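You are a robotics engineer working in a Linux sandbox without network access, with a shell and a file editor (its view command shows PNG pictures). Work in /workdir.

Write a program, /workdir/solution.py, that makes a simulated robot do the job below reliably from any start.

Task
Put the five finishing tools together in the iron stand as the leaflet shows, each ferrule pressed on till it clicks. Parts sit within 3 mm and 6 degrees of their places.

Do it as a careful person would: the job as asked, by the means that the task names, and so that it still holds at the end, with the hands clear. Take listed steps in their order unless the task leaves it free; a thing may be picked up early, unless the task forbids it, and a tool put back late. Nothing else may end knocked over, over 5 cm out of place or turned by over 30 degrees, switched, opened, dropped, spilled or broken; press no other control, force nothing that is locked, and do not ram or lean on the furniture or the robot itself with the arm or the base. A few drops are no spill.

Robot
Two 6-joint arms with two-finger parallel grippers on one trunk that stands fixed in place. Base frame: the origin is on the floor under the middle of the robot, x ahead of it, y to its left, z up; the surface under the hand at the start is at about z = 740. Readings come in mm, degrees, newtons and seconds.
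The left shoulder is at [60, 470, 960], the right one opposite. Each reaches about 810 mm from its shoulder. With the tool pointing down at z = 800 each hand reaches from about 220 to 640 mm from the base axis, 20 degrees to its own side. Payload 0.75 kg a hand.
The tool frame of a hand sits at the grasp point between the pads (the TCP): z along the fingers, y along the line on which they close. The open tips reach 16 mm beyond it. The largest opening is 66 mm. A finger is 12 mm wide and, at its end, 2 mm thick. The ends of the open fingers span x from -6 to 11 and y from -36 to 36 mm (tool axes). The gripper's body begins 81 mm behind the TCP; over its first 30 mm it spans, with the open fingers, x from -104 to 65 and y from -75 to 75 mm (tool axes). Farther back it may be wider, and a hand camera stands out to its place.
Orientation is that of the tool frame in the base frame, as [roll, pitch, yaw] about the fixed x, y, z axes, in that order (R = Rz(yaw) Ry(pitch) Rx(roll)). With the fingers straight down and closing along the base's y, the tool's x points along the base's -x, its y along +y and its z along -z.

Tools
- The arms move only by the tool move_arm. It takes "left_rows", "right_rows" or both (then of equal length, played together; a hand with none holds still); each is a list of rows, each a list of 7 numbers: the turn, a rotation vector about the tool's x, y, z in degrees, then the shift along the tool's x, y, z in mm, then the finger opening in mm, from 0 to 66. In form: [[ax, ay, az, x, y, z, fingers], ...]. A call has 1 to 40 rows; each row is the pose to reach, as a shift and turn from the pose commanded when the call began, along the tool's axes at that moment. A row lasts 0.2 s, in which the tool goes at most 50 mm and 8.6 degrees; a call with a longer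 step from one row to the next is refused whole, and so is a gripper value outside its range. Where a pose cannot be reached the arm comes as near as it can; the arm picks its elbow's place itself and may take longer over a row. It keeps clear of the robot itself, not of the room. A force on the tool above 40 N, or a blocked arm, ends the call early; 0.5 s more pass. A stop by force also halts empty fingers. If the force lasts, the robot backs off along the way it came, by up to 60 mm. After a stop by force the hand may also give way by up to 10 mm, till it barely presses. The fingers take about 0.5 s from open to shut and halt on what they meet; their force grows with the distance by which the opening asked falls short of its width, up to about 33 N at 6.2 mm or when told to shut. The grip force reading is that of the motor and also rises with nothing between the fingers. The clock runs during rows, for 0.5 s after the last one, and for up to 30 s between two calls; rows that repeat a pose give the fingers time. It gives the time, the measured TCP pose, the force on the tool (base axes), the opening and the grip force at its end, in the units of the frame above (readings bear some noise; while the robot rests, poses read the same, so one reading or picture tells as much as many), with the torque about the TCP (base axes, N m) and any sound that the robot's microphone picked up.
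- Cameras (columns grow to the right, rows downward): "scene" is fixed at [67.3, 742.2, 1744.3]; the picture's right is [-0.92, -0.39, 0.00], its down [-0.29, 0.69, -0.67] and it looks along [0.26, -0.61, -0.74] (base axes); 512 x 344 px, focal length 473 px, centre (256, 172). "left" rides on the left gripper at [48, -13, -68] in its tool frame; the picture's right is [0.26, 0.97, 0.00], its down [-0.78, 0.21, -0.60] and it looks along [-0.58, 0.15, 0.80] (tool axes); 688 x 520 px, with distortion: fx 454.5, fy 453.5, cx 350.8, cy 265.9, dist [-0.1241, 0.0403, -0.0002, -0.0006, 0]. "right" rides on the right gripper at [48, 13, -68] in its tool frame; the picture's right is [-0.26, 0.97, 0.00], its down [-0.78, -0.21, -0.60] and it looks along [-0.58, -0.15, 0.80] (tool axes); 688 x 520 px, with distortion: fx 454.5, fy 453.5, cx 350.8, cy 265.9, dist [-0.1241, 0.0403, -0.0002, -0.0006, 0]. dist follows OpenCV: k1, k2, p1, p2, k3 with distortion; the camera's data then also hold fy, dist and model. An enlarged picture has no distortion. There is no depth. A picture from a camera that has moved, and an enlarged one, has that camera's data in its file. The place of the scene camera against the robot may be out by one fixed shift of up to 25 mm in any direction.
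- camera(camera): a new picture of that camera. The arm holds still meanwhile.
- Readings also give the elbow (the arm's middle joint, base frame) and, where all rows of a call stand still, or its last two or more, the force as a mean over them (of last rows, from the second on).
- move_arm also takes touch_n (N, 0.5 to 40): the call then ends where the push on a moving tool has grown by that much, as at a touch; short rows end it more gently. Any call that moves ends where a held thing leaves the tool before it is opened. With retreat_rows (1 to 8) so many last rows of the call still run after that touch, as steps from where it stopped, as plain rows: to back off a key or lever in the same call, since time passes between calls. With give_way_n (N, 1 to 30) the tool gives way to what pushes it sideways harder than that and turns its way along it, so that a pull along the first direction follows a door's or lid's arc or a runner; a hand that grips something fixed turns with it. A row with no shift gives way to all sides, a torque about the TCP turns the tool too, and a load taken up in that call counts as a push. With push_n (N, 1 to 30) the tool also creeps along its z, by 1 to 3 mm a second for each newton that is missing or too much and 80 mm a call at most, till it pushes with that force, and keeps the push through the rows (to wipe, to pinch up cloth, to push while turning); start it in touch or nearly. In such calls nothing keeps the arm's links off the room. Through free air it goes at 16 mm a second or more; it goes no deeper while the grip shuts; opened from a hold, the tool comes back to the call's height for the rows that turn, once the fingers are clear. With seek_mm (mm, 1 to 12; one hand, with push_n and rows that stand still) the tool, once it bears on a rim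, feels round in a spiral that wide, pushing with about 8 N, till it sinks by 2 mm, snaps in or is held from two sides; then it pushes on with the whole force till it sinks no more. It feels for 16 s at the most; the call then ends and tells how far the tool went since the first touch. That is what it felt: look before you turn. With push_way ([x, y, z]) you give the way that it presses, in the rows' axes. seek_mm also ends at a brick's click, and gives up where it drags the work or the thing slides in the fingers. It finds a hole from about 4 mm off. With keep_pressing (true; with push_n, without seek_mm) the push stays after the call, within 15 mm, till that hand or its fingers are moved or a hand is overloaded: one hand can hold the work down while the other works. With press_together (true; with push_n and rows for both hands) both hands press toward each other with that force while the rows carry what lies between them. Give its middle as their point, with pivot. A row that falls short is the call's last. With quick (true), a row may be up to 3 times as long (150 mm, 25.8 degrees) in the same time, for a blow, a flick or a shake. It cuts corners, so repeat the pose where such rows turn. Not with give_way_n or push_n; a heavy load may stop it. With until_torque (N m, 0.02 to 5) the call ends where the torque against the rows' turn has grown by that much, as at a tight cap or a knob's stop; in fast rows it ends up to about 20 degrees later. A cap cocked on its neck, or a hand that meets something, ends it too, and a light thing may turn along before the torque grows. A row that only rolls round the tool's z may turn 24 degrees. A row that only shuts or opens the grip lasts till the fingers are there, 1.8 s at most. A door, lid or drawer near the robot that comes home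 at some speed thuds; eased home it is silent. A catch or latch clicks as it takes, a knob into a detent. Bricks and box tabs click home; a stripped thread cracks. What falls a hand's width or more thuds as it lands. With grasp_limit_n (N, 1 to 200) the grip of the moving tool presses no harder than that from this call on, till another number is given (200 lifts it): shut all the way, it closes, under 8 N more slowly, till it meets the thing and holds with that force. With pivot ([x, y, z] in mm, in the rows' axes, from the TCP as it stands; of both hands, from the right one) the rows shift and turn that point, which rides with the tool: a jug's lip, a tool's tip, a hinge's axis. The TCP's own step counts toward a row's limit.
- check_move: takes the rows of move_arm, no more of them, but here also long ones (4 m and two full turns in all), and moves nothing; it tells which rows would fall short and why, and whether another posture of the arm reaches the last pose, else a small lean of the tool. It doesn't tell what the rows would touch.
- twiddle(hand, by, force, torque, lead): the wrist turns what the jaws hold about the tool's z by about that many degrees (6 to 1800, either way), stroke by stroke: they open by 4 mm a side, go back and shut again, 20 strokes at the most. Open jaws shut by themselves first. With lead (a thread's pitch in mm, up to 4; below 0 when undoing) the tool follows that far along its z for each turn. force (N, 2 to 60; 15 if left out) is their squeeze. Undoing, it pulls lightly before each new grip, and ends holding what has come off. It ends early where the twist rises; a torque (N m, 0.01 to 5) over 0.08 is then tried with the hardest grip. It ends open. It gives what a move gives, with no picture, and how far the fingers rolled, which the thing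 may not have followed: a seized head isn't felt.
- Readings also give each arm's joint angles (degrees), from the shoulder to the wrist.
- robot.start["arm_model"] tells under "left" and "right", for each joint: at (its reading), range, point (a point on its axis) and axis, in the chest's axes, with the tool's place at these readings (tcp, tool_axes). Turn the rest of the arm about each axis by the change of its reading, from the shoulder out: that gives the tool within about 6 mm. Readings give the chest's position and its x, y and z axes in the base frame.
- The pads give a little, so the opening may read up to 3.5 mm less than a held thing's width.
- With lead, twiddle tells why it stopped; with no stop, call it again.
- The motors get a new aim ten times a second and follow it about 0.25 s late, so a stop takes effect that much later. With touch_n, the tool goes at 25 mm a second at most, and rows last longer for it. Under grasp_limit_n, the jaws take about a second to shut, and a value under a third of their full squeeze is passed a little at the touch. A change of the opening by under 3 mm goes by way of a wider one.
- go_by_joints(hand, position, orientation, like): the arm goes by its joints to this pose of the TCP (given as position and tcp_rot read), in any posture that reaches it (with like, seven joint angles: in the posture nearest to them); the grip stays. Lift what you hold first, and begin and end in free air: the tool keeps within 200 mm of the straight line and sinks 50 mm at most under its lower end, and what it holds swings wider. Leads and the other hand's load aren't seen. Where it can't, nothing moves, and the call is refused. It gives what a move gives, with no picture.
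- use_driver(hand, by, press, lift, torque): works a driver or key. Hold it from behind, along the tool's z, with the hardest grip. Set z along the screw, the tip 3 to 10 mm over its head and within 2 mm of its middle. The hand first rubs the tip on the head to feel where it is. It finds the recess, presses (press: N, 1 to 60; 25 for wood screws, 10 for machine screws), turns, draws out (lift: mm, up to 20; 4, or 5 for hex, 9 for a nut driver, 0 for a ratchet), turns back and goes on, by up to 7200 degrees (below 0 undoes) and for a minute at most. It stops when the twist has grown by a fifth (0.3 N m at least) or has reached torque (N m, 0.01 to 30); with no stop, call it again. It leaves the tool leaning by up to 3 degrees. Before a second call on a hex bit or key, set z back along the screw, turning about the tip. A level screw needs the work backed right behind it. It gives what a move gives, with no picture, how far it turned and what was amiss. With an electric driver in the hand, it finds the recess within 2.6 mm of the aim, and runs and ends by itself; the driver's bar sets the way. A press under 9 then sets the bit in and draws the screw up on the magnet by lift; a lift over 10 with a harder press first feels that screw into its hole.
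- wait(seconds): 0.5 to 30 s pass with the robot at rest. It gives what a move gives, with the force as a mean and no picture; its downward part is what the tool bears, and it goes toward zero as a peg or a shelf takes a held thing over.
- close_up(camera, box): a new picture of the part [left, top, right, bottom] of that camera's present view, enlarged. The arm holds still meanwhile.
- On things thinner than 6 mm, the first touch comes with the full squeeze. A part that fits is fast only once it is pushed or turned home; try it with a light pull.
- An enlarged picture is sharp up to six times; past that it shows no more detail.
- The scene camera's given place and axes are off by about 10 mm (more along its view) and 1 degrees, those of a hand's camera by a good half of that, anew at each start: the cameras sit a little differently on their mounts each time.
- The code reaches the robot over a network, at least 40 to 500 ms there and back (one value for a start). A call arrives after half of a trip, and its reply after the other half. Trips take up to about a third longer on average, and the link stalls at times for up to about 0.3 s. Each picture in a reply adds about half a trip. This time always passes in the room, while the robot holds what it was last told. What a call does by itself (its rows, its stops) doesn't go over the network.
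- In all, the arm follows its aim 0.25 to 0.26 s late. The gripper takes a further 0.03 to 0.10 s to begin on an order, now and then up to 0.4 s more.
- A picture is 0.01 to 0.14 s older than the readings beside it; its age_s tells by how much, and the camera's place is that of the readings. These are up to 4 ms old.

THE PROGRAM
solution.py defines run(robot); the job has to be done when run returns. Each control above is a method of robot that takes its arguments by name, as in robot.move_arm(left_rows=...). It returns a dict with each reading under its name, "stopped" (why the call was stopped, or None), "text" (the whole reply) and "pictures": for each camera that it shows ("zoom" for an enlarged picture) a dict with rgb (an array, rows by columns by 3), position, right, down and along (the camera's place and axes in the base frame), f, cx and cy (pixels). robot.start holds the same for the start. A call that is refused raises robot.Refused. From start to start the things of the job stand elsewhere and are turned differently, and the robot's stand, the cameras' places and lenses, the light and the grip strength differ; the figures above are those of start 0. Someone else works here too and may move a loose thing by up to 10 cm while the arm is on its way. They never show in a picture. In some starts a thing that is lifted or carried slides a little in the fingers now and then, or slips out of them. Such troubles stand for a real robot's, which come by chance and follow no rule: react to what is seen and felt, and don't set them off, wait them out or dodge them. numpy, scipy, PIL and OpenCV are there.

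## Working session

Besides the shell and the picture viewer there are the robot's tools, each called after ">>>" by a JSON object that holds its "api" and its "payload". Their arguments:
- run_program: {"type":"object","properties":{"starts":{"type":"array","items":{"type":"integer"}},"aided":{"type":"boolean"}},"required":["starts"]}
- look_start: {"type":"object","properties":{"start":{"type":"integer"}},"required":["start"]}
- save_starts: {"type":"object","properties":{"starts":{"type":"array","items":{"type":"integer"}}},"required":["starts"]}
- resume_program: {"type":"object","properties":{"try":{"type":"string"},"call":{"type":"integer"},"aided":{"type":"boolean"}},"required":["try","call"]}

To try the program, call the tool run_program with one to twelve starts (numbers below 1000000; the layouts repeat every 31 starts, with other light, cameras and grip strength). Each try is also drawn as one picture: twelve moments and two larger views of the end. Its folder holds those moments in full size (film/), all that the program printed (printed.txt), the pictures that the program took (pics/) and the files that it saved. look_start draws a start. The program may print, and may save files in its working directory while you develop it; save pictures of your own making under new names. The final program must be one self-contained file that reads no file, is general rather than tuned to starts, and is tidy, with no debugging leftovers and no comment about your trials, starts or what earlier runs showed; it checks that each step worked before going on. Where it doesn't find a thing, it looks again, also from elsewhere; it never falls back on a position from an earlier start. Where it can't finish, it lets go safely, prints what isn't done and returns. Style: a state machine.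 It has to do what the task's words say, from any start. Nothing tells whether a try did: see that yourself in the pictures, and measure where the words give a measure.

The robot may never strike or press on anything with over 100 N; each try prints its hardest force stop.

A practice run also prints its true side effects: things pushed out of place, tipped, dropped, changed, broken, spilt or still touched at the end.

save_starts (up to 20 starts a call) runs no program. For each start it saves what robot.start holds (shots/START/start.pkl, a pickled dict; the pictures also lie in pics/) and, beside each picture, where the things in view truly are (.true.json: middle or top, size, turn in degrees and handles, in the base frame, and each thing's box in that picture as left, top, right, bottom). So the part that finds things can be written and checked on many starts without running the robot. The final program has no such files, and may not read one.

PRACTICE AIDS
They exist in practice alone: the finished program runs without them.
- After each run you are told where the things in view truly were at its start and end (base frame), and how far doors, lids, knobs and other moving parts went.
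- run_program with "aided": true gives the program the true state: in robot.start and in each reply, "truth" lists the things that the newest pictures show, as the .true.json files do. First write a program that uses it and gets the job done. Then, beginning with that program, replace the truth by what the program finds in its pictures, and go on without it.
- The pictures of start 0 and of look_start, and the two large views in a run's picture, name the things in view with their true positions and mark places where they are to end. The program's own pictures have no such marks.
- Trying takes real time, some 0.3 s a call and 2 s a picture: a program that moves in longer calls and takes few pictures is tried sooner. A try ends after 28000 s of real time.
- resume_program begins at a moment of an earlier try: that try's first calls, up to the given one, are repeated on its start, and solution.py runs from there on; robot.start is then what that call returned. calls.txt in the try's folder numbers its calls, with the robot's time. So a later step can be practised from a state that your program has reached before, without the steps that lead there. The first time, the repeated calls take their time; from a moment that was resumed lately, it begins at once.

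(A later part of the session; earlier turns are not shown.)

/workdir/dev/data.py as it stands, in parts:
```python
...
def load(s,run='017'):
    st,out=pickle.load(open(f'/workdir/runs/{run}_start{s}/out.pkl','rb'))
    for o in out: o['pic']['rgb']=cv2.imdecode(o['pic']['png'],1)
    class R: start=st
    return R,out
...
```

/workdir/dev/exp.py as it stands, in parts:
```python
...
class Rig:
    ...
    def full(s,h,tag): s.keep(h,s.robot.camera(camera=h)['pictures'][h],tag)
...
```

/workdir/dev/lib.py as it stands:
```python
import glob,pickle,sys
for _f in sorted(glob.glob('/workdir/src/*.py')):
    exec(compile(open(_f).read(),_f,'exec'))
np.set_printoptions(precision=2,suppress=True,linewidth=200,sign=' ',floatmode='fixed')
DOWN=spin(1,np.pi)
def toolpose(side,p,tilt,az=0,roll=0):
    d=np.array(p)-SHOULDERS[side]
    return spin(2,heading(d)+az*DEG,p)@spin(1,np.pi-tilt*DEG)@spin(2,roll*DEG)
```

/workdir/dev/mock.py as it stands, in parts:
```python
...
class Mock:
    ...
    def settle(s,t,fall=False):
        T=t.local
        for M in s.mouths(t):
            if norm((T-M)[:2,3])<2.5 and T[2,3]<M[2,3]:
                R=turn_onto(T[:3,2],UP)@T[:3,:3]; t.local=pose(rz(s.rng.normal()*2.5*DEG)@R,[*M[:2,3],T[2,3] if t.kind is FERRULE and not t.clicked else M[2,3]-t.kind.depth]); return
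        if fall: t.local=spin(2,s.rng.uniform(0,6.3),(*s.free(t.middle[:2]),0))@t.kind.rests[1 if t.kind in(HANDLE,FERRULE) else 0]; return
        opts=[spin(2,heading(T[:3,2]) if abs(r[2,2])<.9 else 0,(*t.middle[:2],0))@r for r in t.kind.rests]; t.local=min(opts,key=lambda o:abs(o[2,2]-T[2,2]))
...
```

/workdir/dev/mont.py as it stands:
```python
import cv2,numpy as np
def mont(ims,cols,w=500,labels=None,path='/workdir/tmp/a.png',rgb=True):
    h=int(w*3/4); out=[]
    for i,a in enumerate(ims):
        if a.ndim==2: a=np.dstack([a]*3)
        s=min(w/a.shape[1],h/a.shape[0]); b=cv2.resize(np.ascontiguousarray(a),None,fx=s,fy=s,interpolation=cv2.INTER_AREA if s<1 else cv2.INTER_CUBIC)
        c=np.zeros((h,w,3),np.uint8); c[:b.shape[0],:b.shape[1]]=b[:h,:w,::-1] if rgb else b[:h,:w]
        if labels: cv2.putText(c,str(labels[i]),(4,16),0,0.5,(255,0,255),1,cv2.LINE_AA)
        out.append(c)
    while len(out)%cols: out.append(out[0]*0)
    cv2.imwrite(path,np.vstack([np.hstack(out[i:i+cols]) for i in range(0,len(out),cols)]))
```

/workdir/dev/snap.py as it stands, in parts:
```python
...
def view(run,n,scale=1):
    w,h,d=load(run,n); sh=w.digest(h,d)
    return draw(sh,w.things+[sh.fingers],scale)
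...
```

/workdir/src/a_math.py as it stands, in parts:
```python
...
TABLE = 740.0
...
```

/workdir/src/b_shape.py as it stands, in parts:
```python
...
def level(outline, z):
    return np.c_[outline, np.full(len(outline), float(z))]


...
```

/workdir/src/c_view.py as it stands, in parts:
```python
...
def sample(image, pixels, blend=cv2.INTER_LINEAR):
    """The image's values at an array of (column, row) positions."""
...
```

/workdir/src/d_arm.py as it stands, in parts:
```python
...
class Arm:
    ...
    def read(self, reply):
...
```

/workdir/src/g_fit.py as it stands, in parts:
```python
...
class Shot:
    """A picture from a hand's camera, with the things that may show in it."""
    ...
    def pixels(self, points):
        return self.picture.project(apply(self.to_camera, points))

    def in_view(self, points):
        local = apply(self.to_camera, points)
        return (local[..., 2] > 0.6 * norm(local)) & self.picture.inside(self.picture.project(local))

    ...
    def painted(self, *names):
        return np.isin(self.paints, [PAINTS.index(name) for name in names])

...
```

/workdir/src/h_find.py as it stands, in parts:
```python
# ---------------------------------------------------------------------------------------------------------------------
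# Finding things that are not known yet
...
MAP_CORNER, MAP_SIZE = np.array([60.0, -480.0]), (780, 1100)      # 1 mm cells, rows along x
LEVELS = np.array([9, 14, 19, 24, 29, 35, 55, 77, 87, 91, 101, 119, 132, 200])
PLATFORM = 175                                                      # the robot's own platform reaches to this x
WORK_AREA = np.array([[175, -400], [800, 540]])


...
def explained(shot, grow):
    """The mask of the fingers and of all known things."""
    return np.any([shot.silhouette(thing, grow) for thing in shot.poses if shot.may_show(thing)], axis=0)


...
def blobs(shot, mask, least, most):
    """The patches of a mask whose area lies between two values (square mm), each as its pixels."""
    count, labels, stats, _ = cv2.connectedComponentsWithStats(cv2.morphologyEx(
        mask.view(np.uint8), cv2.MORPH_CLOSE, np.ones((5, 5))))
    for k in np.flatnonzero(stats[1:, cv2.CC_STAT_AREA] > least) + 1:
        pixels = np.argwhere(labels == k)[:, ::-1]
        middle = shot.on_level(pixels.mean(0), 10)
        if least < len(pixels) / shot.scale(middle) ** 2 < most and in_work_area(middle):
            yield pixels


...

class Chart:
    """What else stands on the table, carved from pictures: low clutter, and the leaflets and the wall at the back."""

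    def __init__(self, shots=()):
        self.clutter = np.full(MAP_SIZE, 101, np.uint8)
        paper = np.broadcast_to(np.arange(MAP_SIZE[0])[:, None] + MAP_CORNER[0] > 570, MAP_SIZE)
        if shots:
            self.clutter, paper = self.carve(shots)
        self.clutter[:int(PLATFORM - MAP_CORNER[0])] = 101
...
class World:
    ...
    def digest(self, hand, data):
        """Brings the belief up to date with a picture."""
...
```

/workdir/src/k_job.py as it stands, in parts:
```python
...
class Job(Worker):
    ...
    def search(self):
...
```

View /workdir/tmp/a.png

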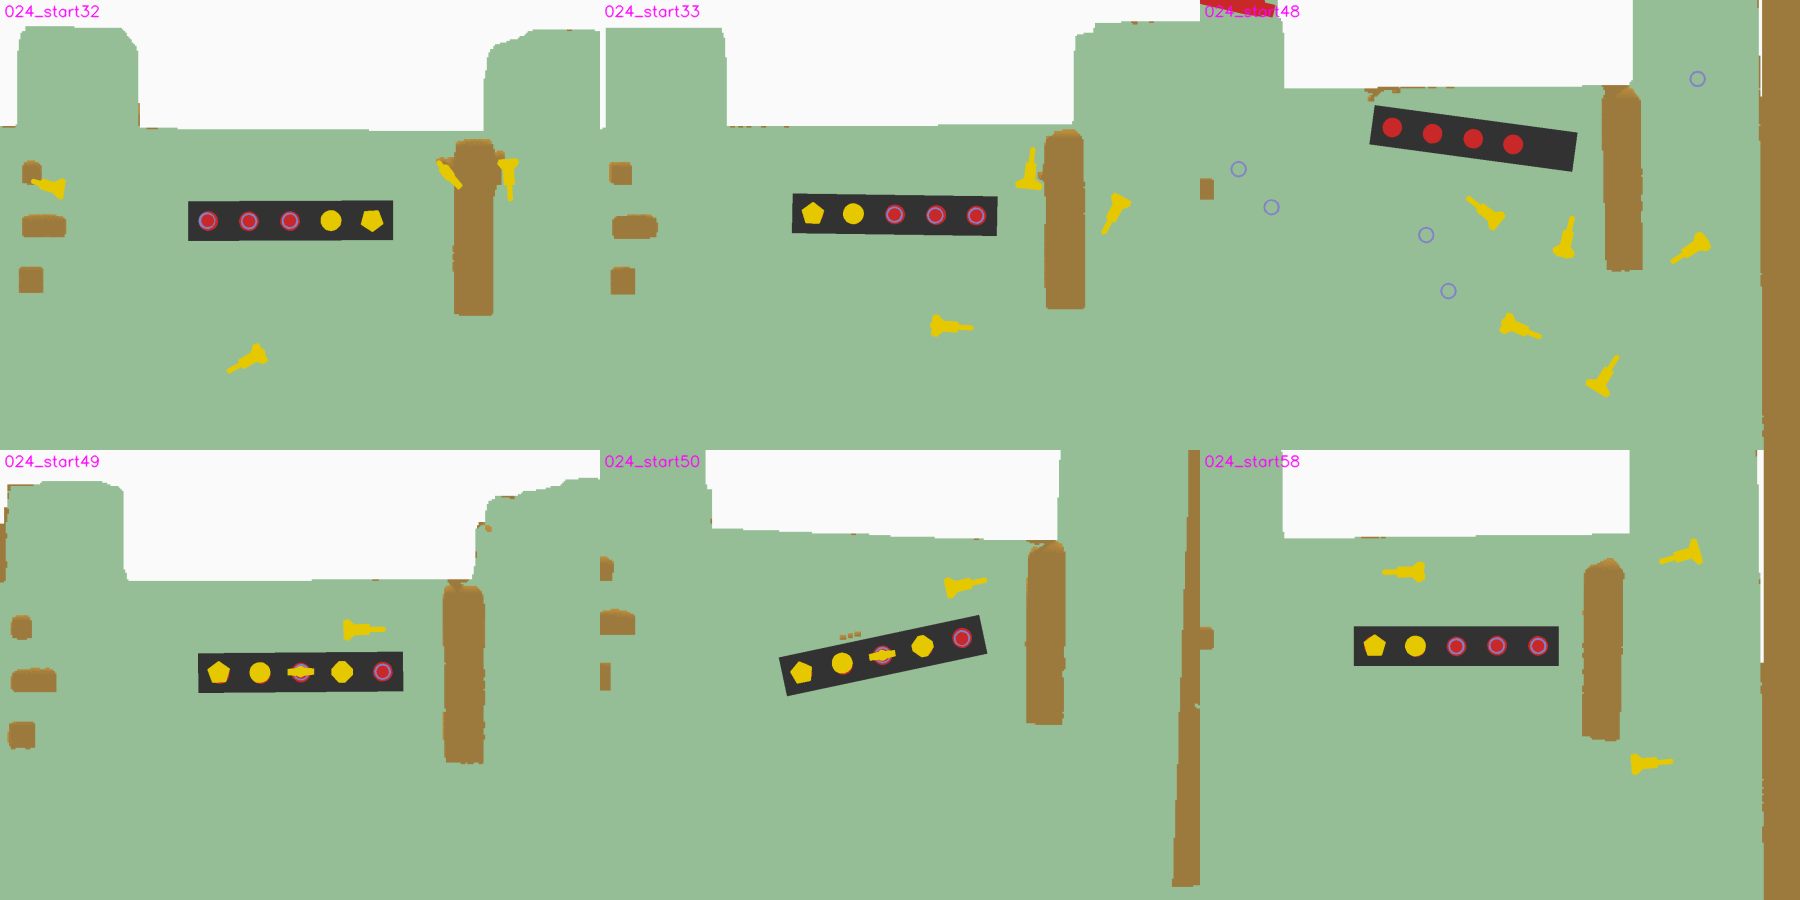

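```bash
cd /workdir; ls runs/024_start48 runs/024_start48/film | head -40; python - <<'E'
import cv2,glob,numpy as np
ims=[]
for k in (17,27,19,1,2,18):
    ims.append(cv2.resize(cv2.imread(glob.glob(f'shots/{k}/pics/*scene.png')[0]),None,fx=1.2,fy=1.2))
cv2.imwrite('tmp/a.png',np.vstack([np.hstack(ims[:3]),np.hstack(ims[3:])]))
E
```

```text
runs/024_start48:
calls.txt
chart.npz
film
film.png
log.txt
nudges.txt
pics
printed.txt
snap
solution.py

runs/024_start48/film:
00_0s.png
01_29s.png
02_65s.png
03_104s.png
04_130s.png
05_167s.png
06_199s.png
07_260s.png
08_323s.png
09_406s.png
10_504s.png
11_609s.png
```

View /workdir/tmp/a.png

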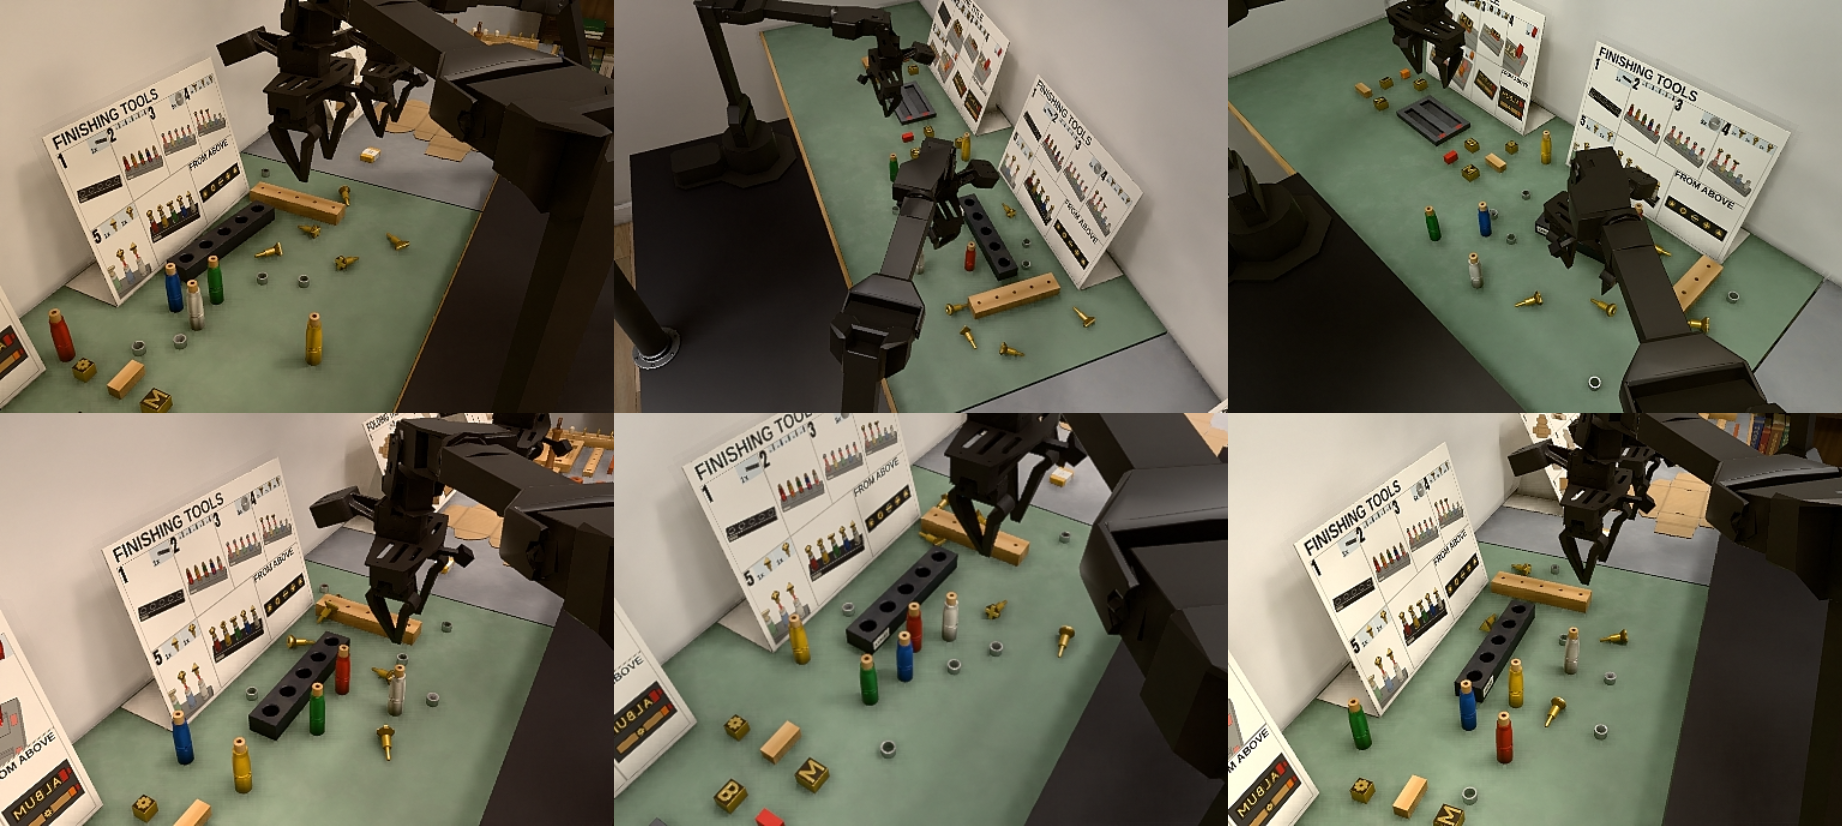

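```bash
cd /workdir; export OMP_NUM_THREADS=1
cp -r src tmp/src_024
python - <<'E'
import re
s=open('src/h_find.py').read()
a=s.index("class Chart:"); b=s.index("# ------",a)
new='''def base_line(paper, x, y):
    """How far ahead the leaflets' common base line is at each y: the foremost line that much of their front lies on."""
    front, along = x[paper.argmax(0)][paper.any(0)], y[paper.any(0)]
    lines = [(int((abs(front - start - slope * along) < 4).sum()), start, slope)
             for slope in np.arange(-0.3, 0.31, 0.01) for start in range(520, 760, 2)]
    foremost = min((start for support, start, _ in lines if support > 50), default=None)
    if foremost is None:
        return y * 0 + BACK
    _, start, slope = max(line for line in lines if line[1] < foremost + 30)
    return start + slope * y


class Chart:
    """What else stands on the table, carved from pictures: low clutter, and the leaflets and the wall at the back."""

    def __init__(self, shots=()):
        self.clutter = np.full(MAP_SIZE, 101, np.uint8)
        paper = np.broadcast_to(np.arange(MAP_SIZE[0])[:, None] + MAP_CORNER[0] > BACK, MAP_SIZE)
        if shots:
            self.clutter, paper = self.carve(shots)
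        self.clutter[:int(PLATFORM - MAP_CORNER[0])] = 101
        self.wall = sum(sign * cv2.distanceTransform(side.astype(np.uint8), cv2.DIST_L2, 5)
                        for sign, side in ((1, ~paper), (-1, paper)))

    @staticmethod
    def carve(shots):
        views = []
        for shot in shots:
            shot.hand.q, q = shot.q, shot.hand.q
            shot.settle()
            table = opened(shot.painted("table"), 3)
            marks = np.where(table, 1, np.where(shot.painted("white"), 6, 2)) * ~explained(shot, 4)
            views.append((shot, marks.astype(np.uint8)))
            shot.hand.q = q

        def marks_at(points):
            result = np.zeros(len(points), np.uint8)
            for shot, marks in views:
                some = np.flatnonzero(shot.in_view(points))
                result[some] |= sample(marks, shot.pixels(points[some]), cv2.INTER_NEAREST)
            return result

        cells = np.stack(np.mgrid[0.5:MAP_SIZE[0]:2, 0.5:MAP_SIZE[1]:2], -1) + MAP_CORNER
        ground = marks_at(level(cells.reshape(-1, 2), TABLE + 2)).reshape(cells.shape[:2])
        solid = opened(ground % 4 == 2, 3)
        heights = np.zeros(solid.shape, np.uint8)
        for top in LEVELS[LEVELS < 30]:
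            heights[solid] = top
            solid[solid] = marks_at(level(cells[solid], TABLE + top)) % 2 == 0
        paper = Chart.leaflets(ground, cells[:, 0, 0], cells[0, :, 1])
        return [layer.repeat(2, 0).repeat(2, 1) for layer in (heights, paper)]

    @staticmethod
    def leaflets(ground, x, y):
        """The cells under the leaflets and the wall: all behind the base line where no table is to be seen."""
        white = opened(closed(ground == 6, 3), 5, 21) & (np.cumsum(ground % 2, 0) > 20) & (x[:, None] > 520)
        line = base_line(white, x, y)
        table = closed(opened(ground % 2 == 1, 3), 31)
        before = (x[:, None] > line - 200) & (x[:, None] < line)
        elsewhere = ((ground > 0) & before).sum(0) > 4 * (table & before).sum(0) + 20       # past the table's end
        paper = opened((x[:, None] > line + 100 * elsewhere) & (white | ~table), 5, 11)
        return np.logical_or.accumulate(paper, 0)


'''
s=s[:a]+new+s[b:]
s=s.replace('''WORK_AREA = np.array([[175, -400], [800, 540]])
''','''BACK = 570                                                          # up to this x no leaflet stands
WORK_AREA = np.array([[175, -400], [800, 540]])


def opened(mask, rows, columns=None):
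    return cv2.morphologyEx(mask.view(np.uint8), cv2.MORPH_OPEN, np.ones((rows, columns or rows))).view(bool)


def closed(mask, size):
    return cv2.morphologyEx(mask.view(np.uint8), cv2.MORPH_CLOSE, np.ones((size, size))).view(bool)
''')
s=s.replace('''cv2.connectedComponentsWithStats(cv2.morphologyEx(
        mask.view(np.uint8), cv2.MORPH_CLOSE, np.ones((5, 5))))''','''cv2.connectedComponentsWithStats(closed(mask, 5).view(np.uint8))''')
open('src/h_find.py','w').write(s)
E
cat > dev/t_chart.py <<'E'
import sys,re; sys.path.insert(0,'/workdir/dev')
from top import *
def survey(run):
    ns=[]
    for l in open(f'/workdir/runs/{run}/log.txt'):
        m=re.search(r' pic(\d+) (\w+)',l)
        if m:
            last_=int(m[1])
            if m[2]=='wide': ns.append(last_)
        if 'FIND_STAND' in l: break
    w,h,d=load(run,last_); w.digest(h,d); shots=[]
    for n in ns:
        _,h2,d=load(run,n); h=[x for x in w.hands if x.side==h2.side][0]; q,wd=h.q,h.width; h.q,h.width=h2.q,h2.width
        shots.append(Shot(h,d,w.things)); h.q,h.width=q,wd
    return w,shots
if __name__=='__main__':
    ims=[]
    for r in sys.argv[1:]:
        w,shots=survey(r); w.chart=Chart(shots); ims.append(top(w,(200,840,-480,620),1))
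    mont(ims,3,620,sys.argv[1:])
E
time python dev/t_chart.py 024_start{32,33,35,38,42,48,49,50,54,58} 021_start48 021_start58
```

```text
Traceback (most recent call last):
  File "/workdir/dev/t_chart.py", line 19, in <module>
    w,shots=survey(r); w.chart=Chart(shots); ims.append(top(w,(200,840,-480,620),1))
            ~~~~~~^^^
  File "/workdir/dev/t_chart.py", line 11, in survey
    w,h,d=load(run,last_); w.digest(h,d); shots=[]
                   ^^^^^
UnboundLocalError: cannot access local variable 'last_' where it is not associated with a value

real	0m31.300s
user	0m30.255s
sys	0m0.856s
```

View /workdir/tmp/a.png

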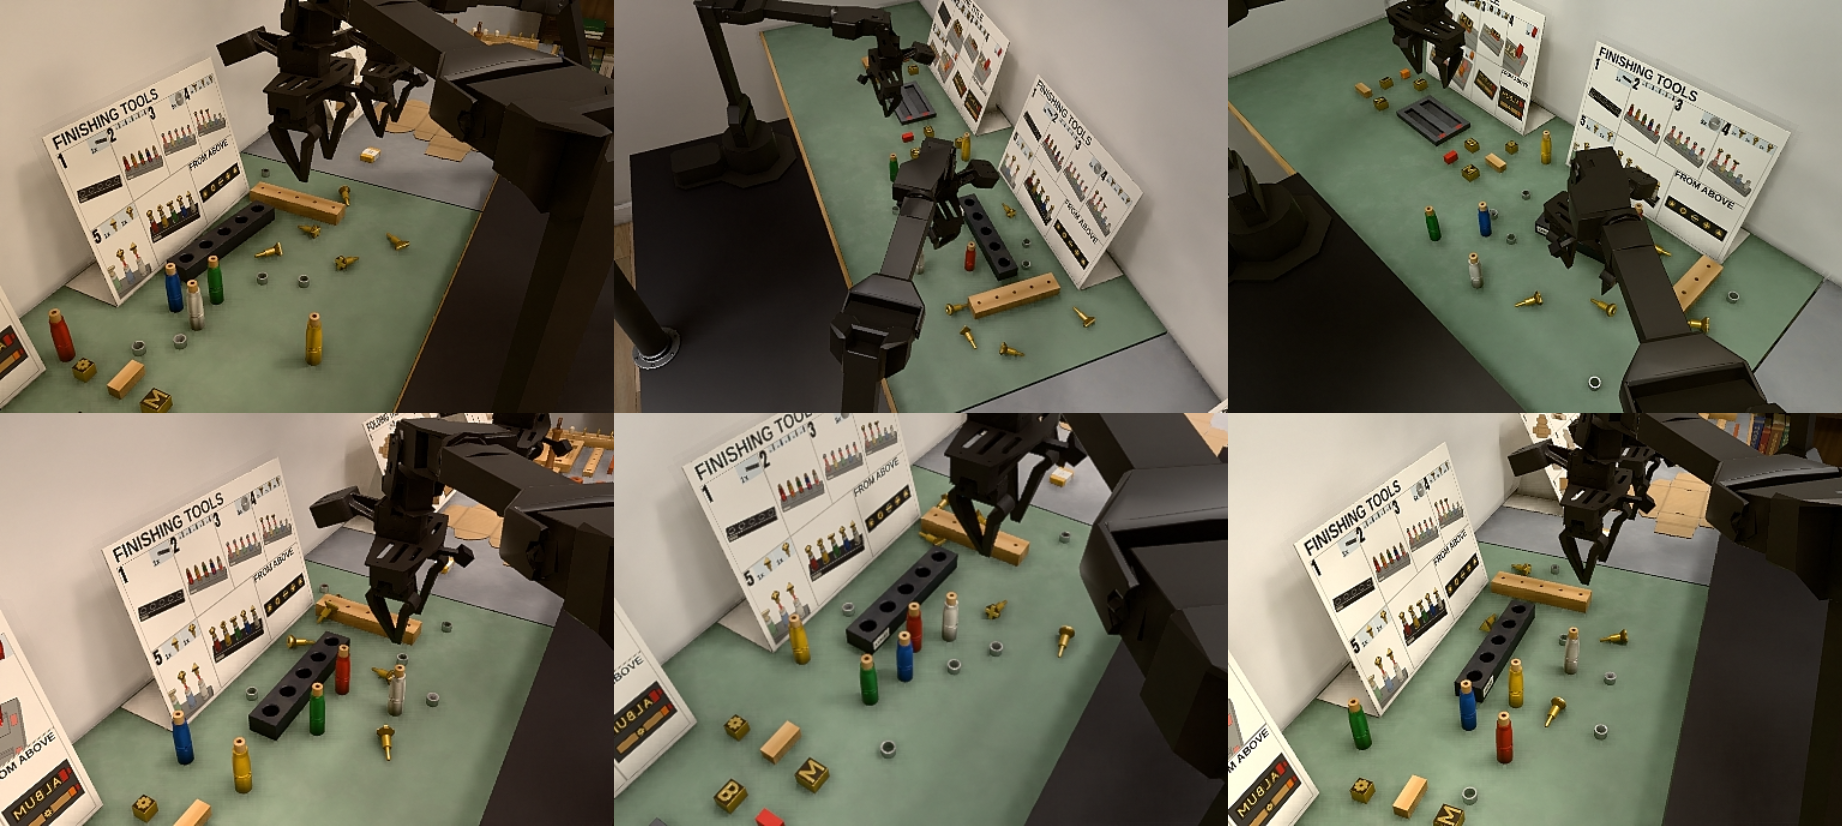

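```bash
cd /workdir; export OMP_NUM_THREADS=1; time python dev/t_chart.py 024_start{32,33,35,38,42,48,49,50,54,58} 
```

```text
real	0m29.741s
user	0m28.678s
sys	0m1.026s
```

View /workdir/tmp/a.png

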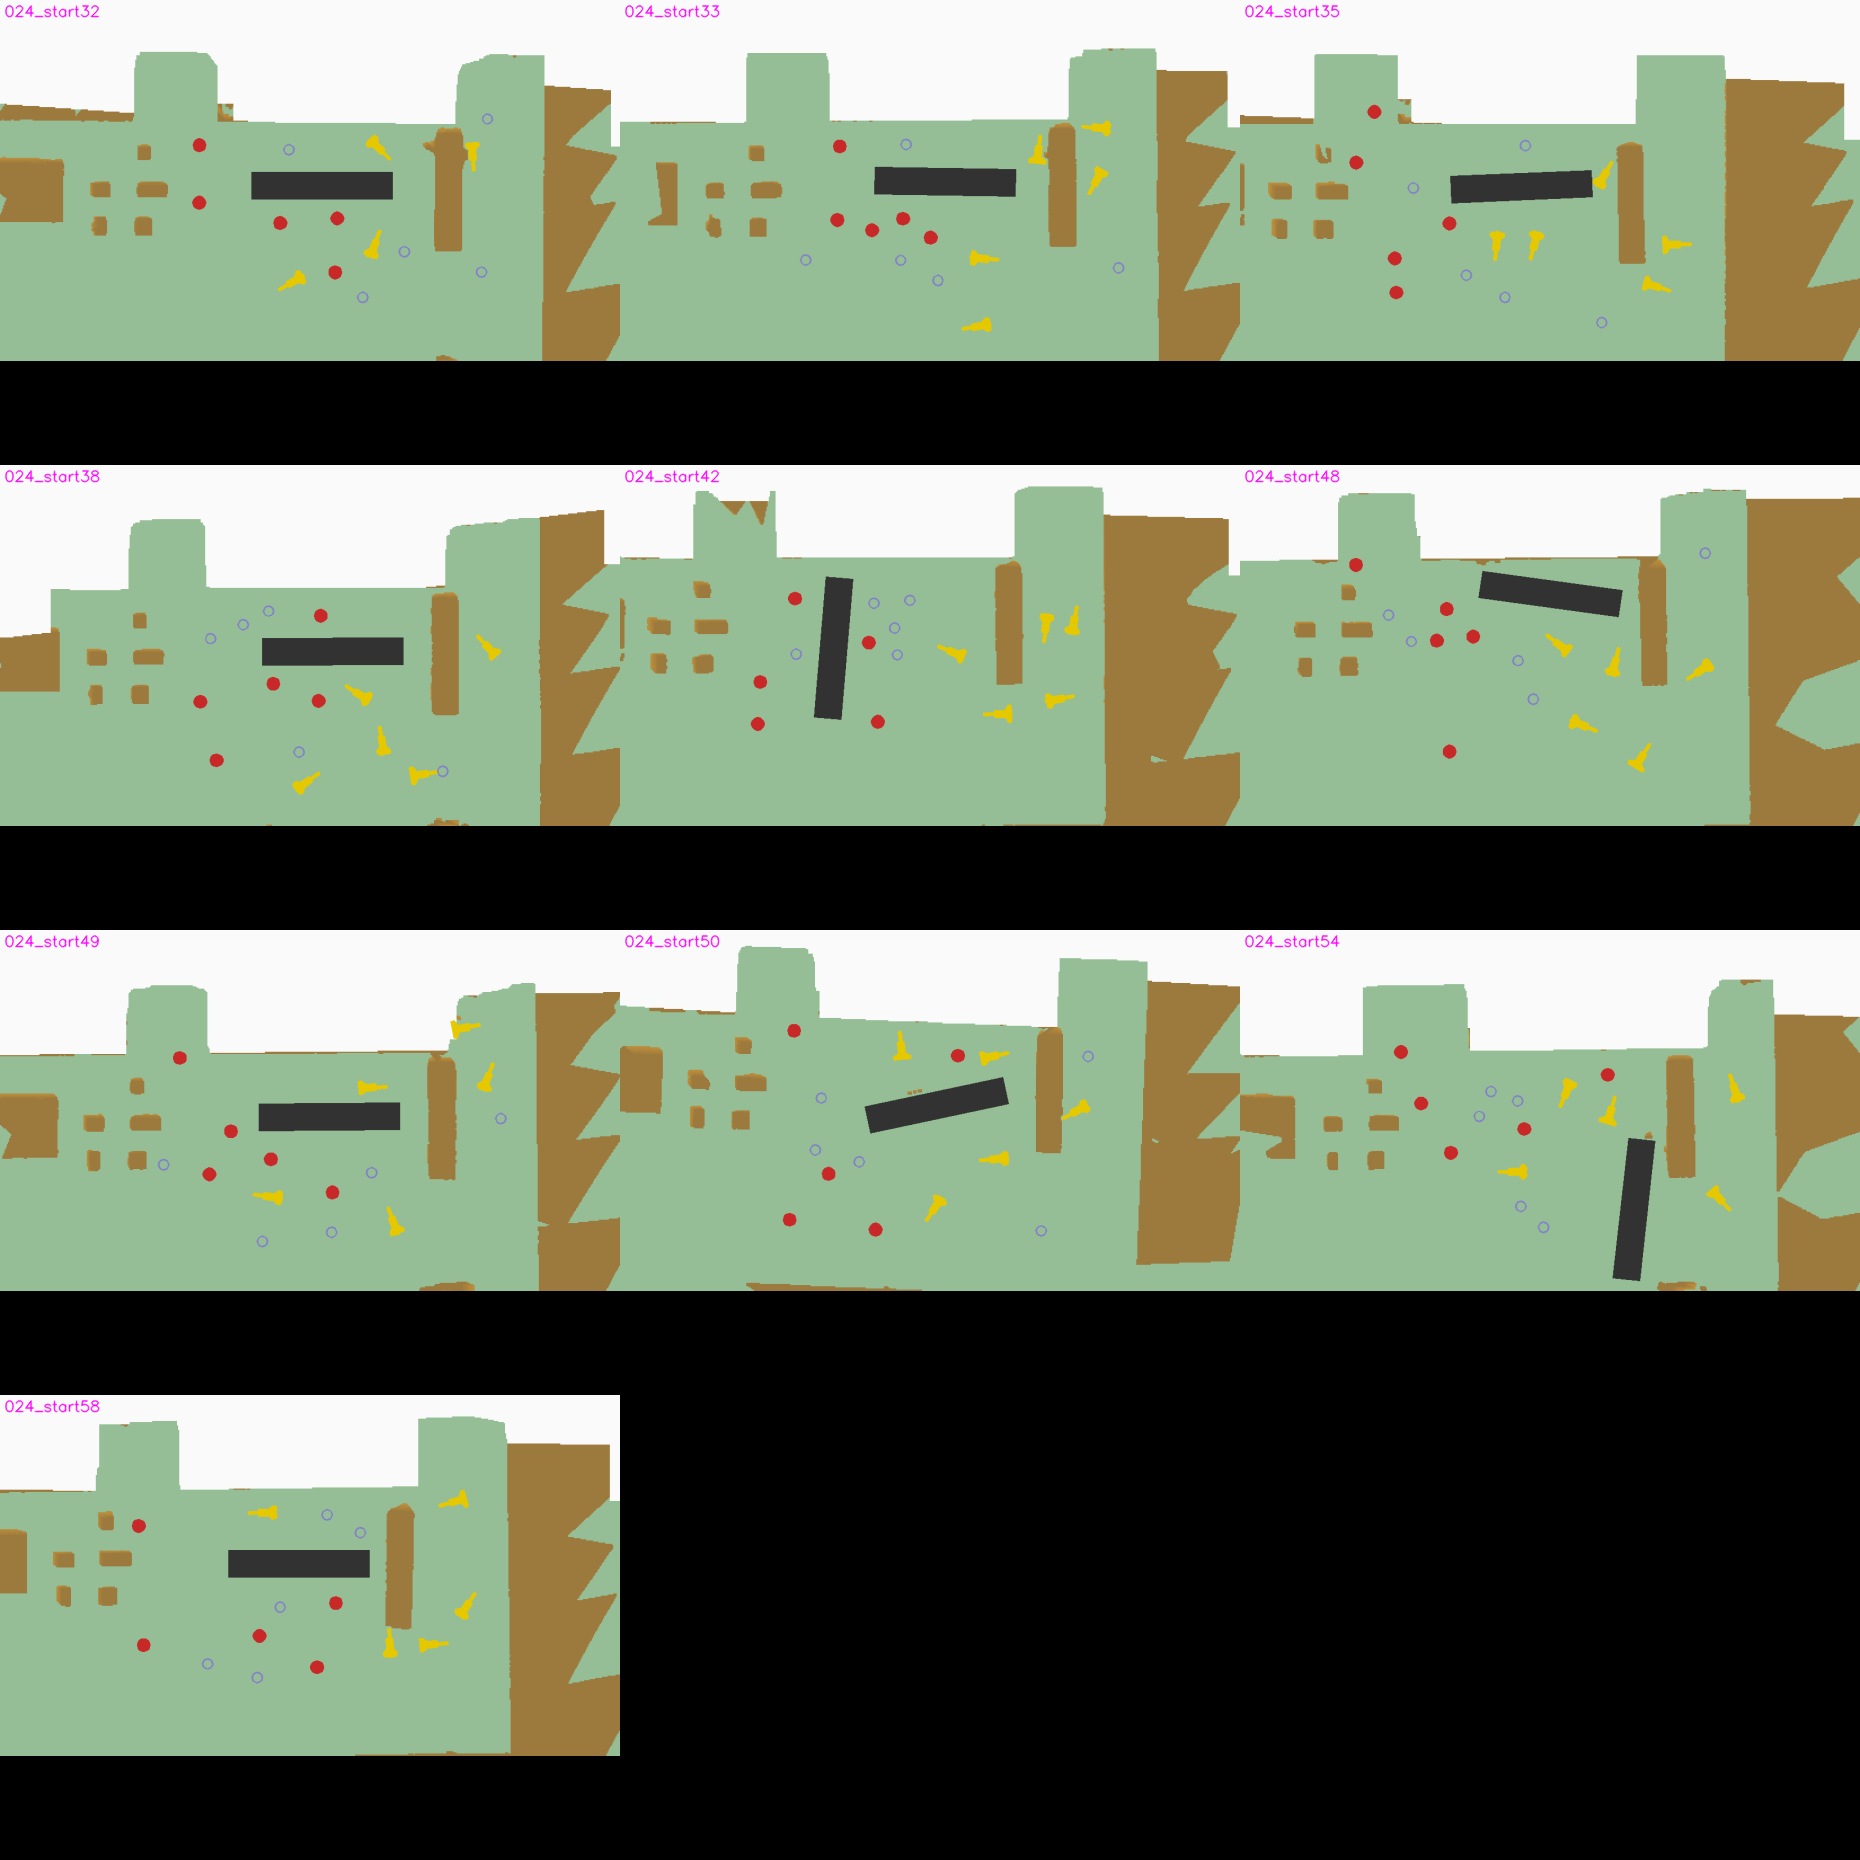

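```bash
cd /workdir; export OMP_NUM_THREADS=1; cat > tmp/g.py <<'E'
import sys; sys.path.insert(0,'/workdir/dev')
from t_chart import *
import lib
G={}
old=Chart.leaflets
def spy(ground,x,y): G[r]=(ground,x,y); return old(ground,x,y)
Chart.leaflets=staticmethod(spy)
for r in [f'024_start{k}' for k in (32,33,35,38,42,48,49,50,54,58)]:
    w,shots=survey(r); Chart(shots)
pickle.dump(G,open('/workdir/tmp/grounds.pkl','wb'))
E
python tmp/g.py; cat > tmp/g2.py <<'E'
import sys; sys.path.insert(0,'/workdir/dev')
from snap import *
G=pickle.load(open('/workdir/tmp/grounds.pkl','rb')); ims=[]
for r,(ground,x,y) in G.items():
    pal=np.array([(0,0,0),(100,170,100),(150,90,40),(110,160,90),(0,0,0),(0,0,0),(255,255,255),(130,190,130)],np.uint8)
    im=pal[ground]; white = opened(closed(ground == 6, 3), 5, 21) & (np.cumsum(ground % 2, 0) > 20) & (x[:, None] > 520)
    im[white]=(200,200,255); l=base_line(white,x,y); im[np.clip((l-x[0])/2,0,len(x)-1).astype(int),np.arange(len(y))]=(255,0,0)
    ims.append(np.ascontiguousarray(im[::-1,::-1][:200]))
cv2.imwrite('/workdir/tmp/a.png',np.vstack([np.hstack(ims[i:i+3]) for i in (0,3,6)])[...,::-1])
E
python tmp/g2.py
```

```text
(no output)
```

View /workdir/tmp/a.png

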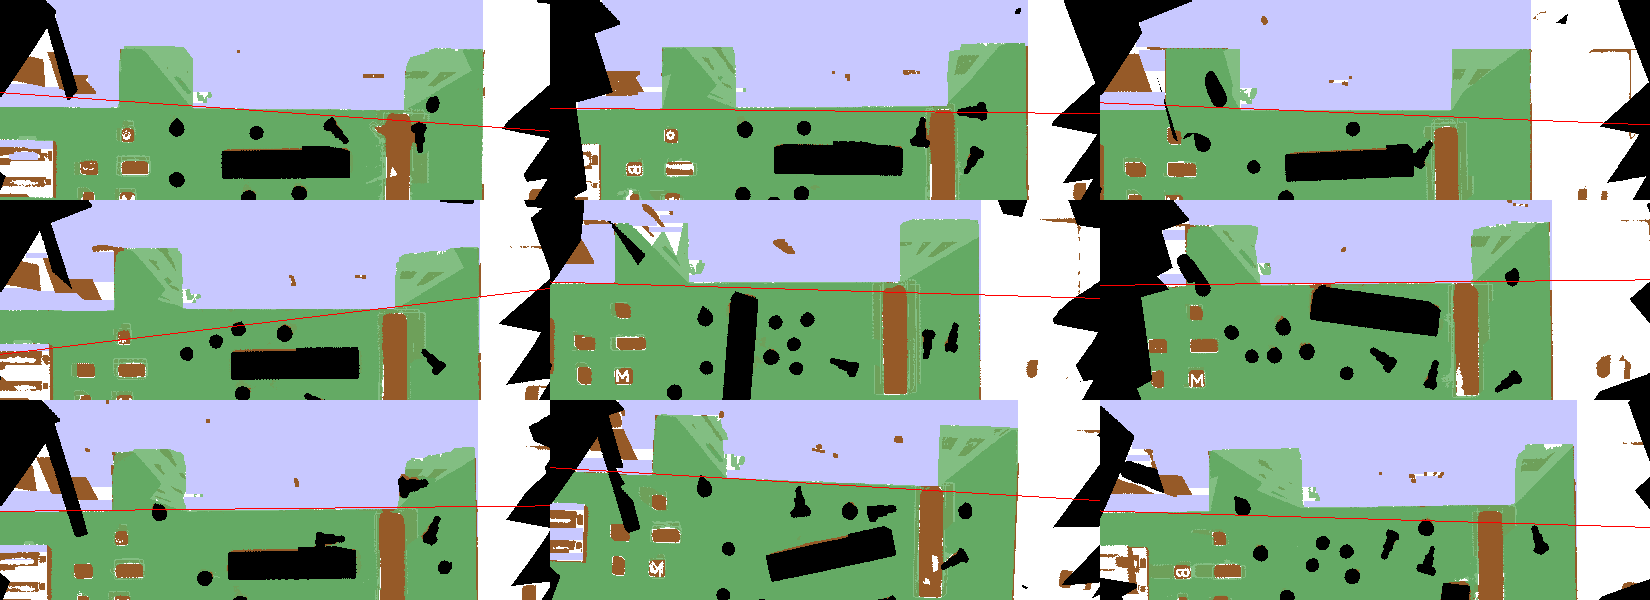

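```bash
cd /workdir; export OMP_NUM_THREADS=1; python - <<'E'
s=open('src/h_find.py').read()
a=s.index("def base_line"); b=s.index("class Chart:")
s=s[:a]+'''def base_line(paper, x, y):
    """How far ahead the leaflets' common base line is at each y: the line that most of their front lies on."""
    front, along = x[paper.argmax(0)][paper.any(0)], y[paper.any(0)]
    support, start, slope = max((np.exp(-((front - start - slope * along) / 4) ** 2).sum(), start, slope)
                                for slope in np.arange(-0.3, 0.31, 0.005) for start in range(530, 760, 2))
    return start + slope * y - 4 if support > 70 else y * 0 + BACK


'''+s[b:]
open('src/h_find.py','w').write(s)
E
cat >> tmp/g2.py <<'E'
ims=[]
for r,(ground,x,y) in G.items():
    p=Chart.leaflets(ground,x,y); im=pal[ground]; im[p]=im[p]*.3+np.array([170,170,0]); ims.append(np.ascontiguousarray(im[::-1,::-1][:200]))
cv2.imwrite('/workdir/tmp/a.png',np.vstack([cv2.imread('/workdir/tmp/a.png')[...,::-1]]+[np.hstack(ims[i:i+3]) for i in (0,3,7)])[...,::-1])
E
python tmp/g2.py; grep -n "steer\|MISHAP\|STOPPED\|travel miss\|PICK" runs/024_start48/log.txt | sed -n 1,60p | cut -c1-170
```

```text
53:[40 t80 c25] PICK red handle[662.2 413.6 785.0] left cost 0.6 lean 54f cant 0 slot
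56:[67 t125 c29]   steer 11.0 10 [ -4.9 -16.9 -15.2   0.4   1.5  -0.8]
57:[71 t130 c29] MISHAP grip the fingers missed the part
61:[75 t136 c30] PICK red handle[662.3 413.6 785.0] left cost 0.6 lean 52f cant 0 slot
64:[100 t167 c33]   steer 9.0 10 [ -5.8 -13.2 -15.7   0.5   1.7  -0.7]
65:[104 t173 c33] MISHAP grip the fingers missed the part
69:[108 t179 c35] PICK red handle[662.3 413.7 785.0] left cost 0.6 lean 53f cant 0 slot
73:[111 t183 c36] MISHAP grip the part is not to be seen
83:[121 t206 c43] PICK red handle[727.9 369.2 752.5] left cost 3.3 lean 76 cant -1 slot
86:[129 t224 c44]   steer 0.8 2 [-0.8  0.3 -1.5 -0.5  0.9  0.4]
100:[151 t267 c47] PICK red handle[727.6 368.8 753.3] left cost 5.0 lean 74 cant 0 slot
103:[160 t284 c48]   steer 0.7 3 [-0.6 -0.2 -1.3  0.3  0.8  0.4]
117:[181 t323 c50] PICK red handle[726.1 369.9 754.4] left cost 5.2 lean 74 cant 0 slot
119:[183 t329 c51] MISHAP grip the part has moved
123:[187 t336 c52] PICK red handle[720.4 372.3 758.0] left cost 3.7 lean 75 cant 0 slot
126:[194 t347 c52]   steer 0.8 1 [-1.0 -0.8 -1.6  0.3  1.3  0.9]
127:[198 t351 c52] MISHAP grip the fingers missed the part
131:[202 t357 c53] PICK red handle[721.0 372.2 757.4] left cost 3.5 lean 76 cant 0 slot
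135:[205 t360 c53] MISHAP grip the part is not to be seen
144:[213 t377 c57] PICK yellow handle[330.9 247.6 785.0] left cost 0.2 lean 38f cant 0 slot
147:[220 t394 c58]   steer 0.9 1 [-0.2  1.5 -0.3 -0.2 -0.1 -0.2]
155:[236 t417 c60]   steer 0.5 4 [-0.0 -0.1 -1.0 -0.3 -0.1  0.3]
168:[249 t432 c61] PICK green handle[535.1 205.6 785.0] left cost 0.1 lean 29 cant 0 slot
171:[256 t452 c64]   steer 0.4 1 [ 0.6 -0.3 -0.4 -0.7  0.3  0.5]
179:[273 t474 c67]   steer 0.9 4 [ 1.2 -0.4  0.2  0.3 -0.3 -0.8]
194:[288 t491 c68] PICK blue handle[583.7 252.5 785.1] left cost 0.1 lean 23 cant 0 slot
197:[295 t505 c70]   steer 1.0 1 [ 1.5 -0.5  1.1 -0.1  0.2  0.2]
205:[317 t531 c71]   steer 0.6 10 [ 0.6 -0.2  1.2 -0.1 -0.4  0.1]
210:[322 t536 c72]   steer 0.8 1 [-0.7  0.6  0.6 -0.0 -0.3  0.1]
230:[342 t557 c73] PICK white handle[527.5 269.6 784.9] left cost 0.0 lean 20 cant 0 slot
233:[349 t570 c75]   steer 0.3 1 [ 0.2 -0.3 -0.4  0.0  0.3  0.1]
241:[361 t586 c76]   steer 0.4 1 [ 0.2 -0.4  0.8 -0.0 -0.2 -0.0]
```

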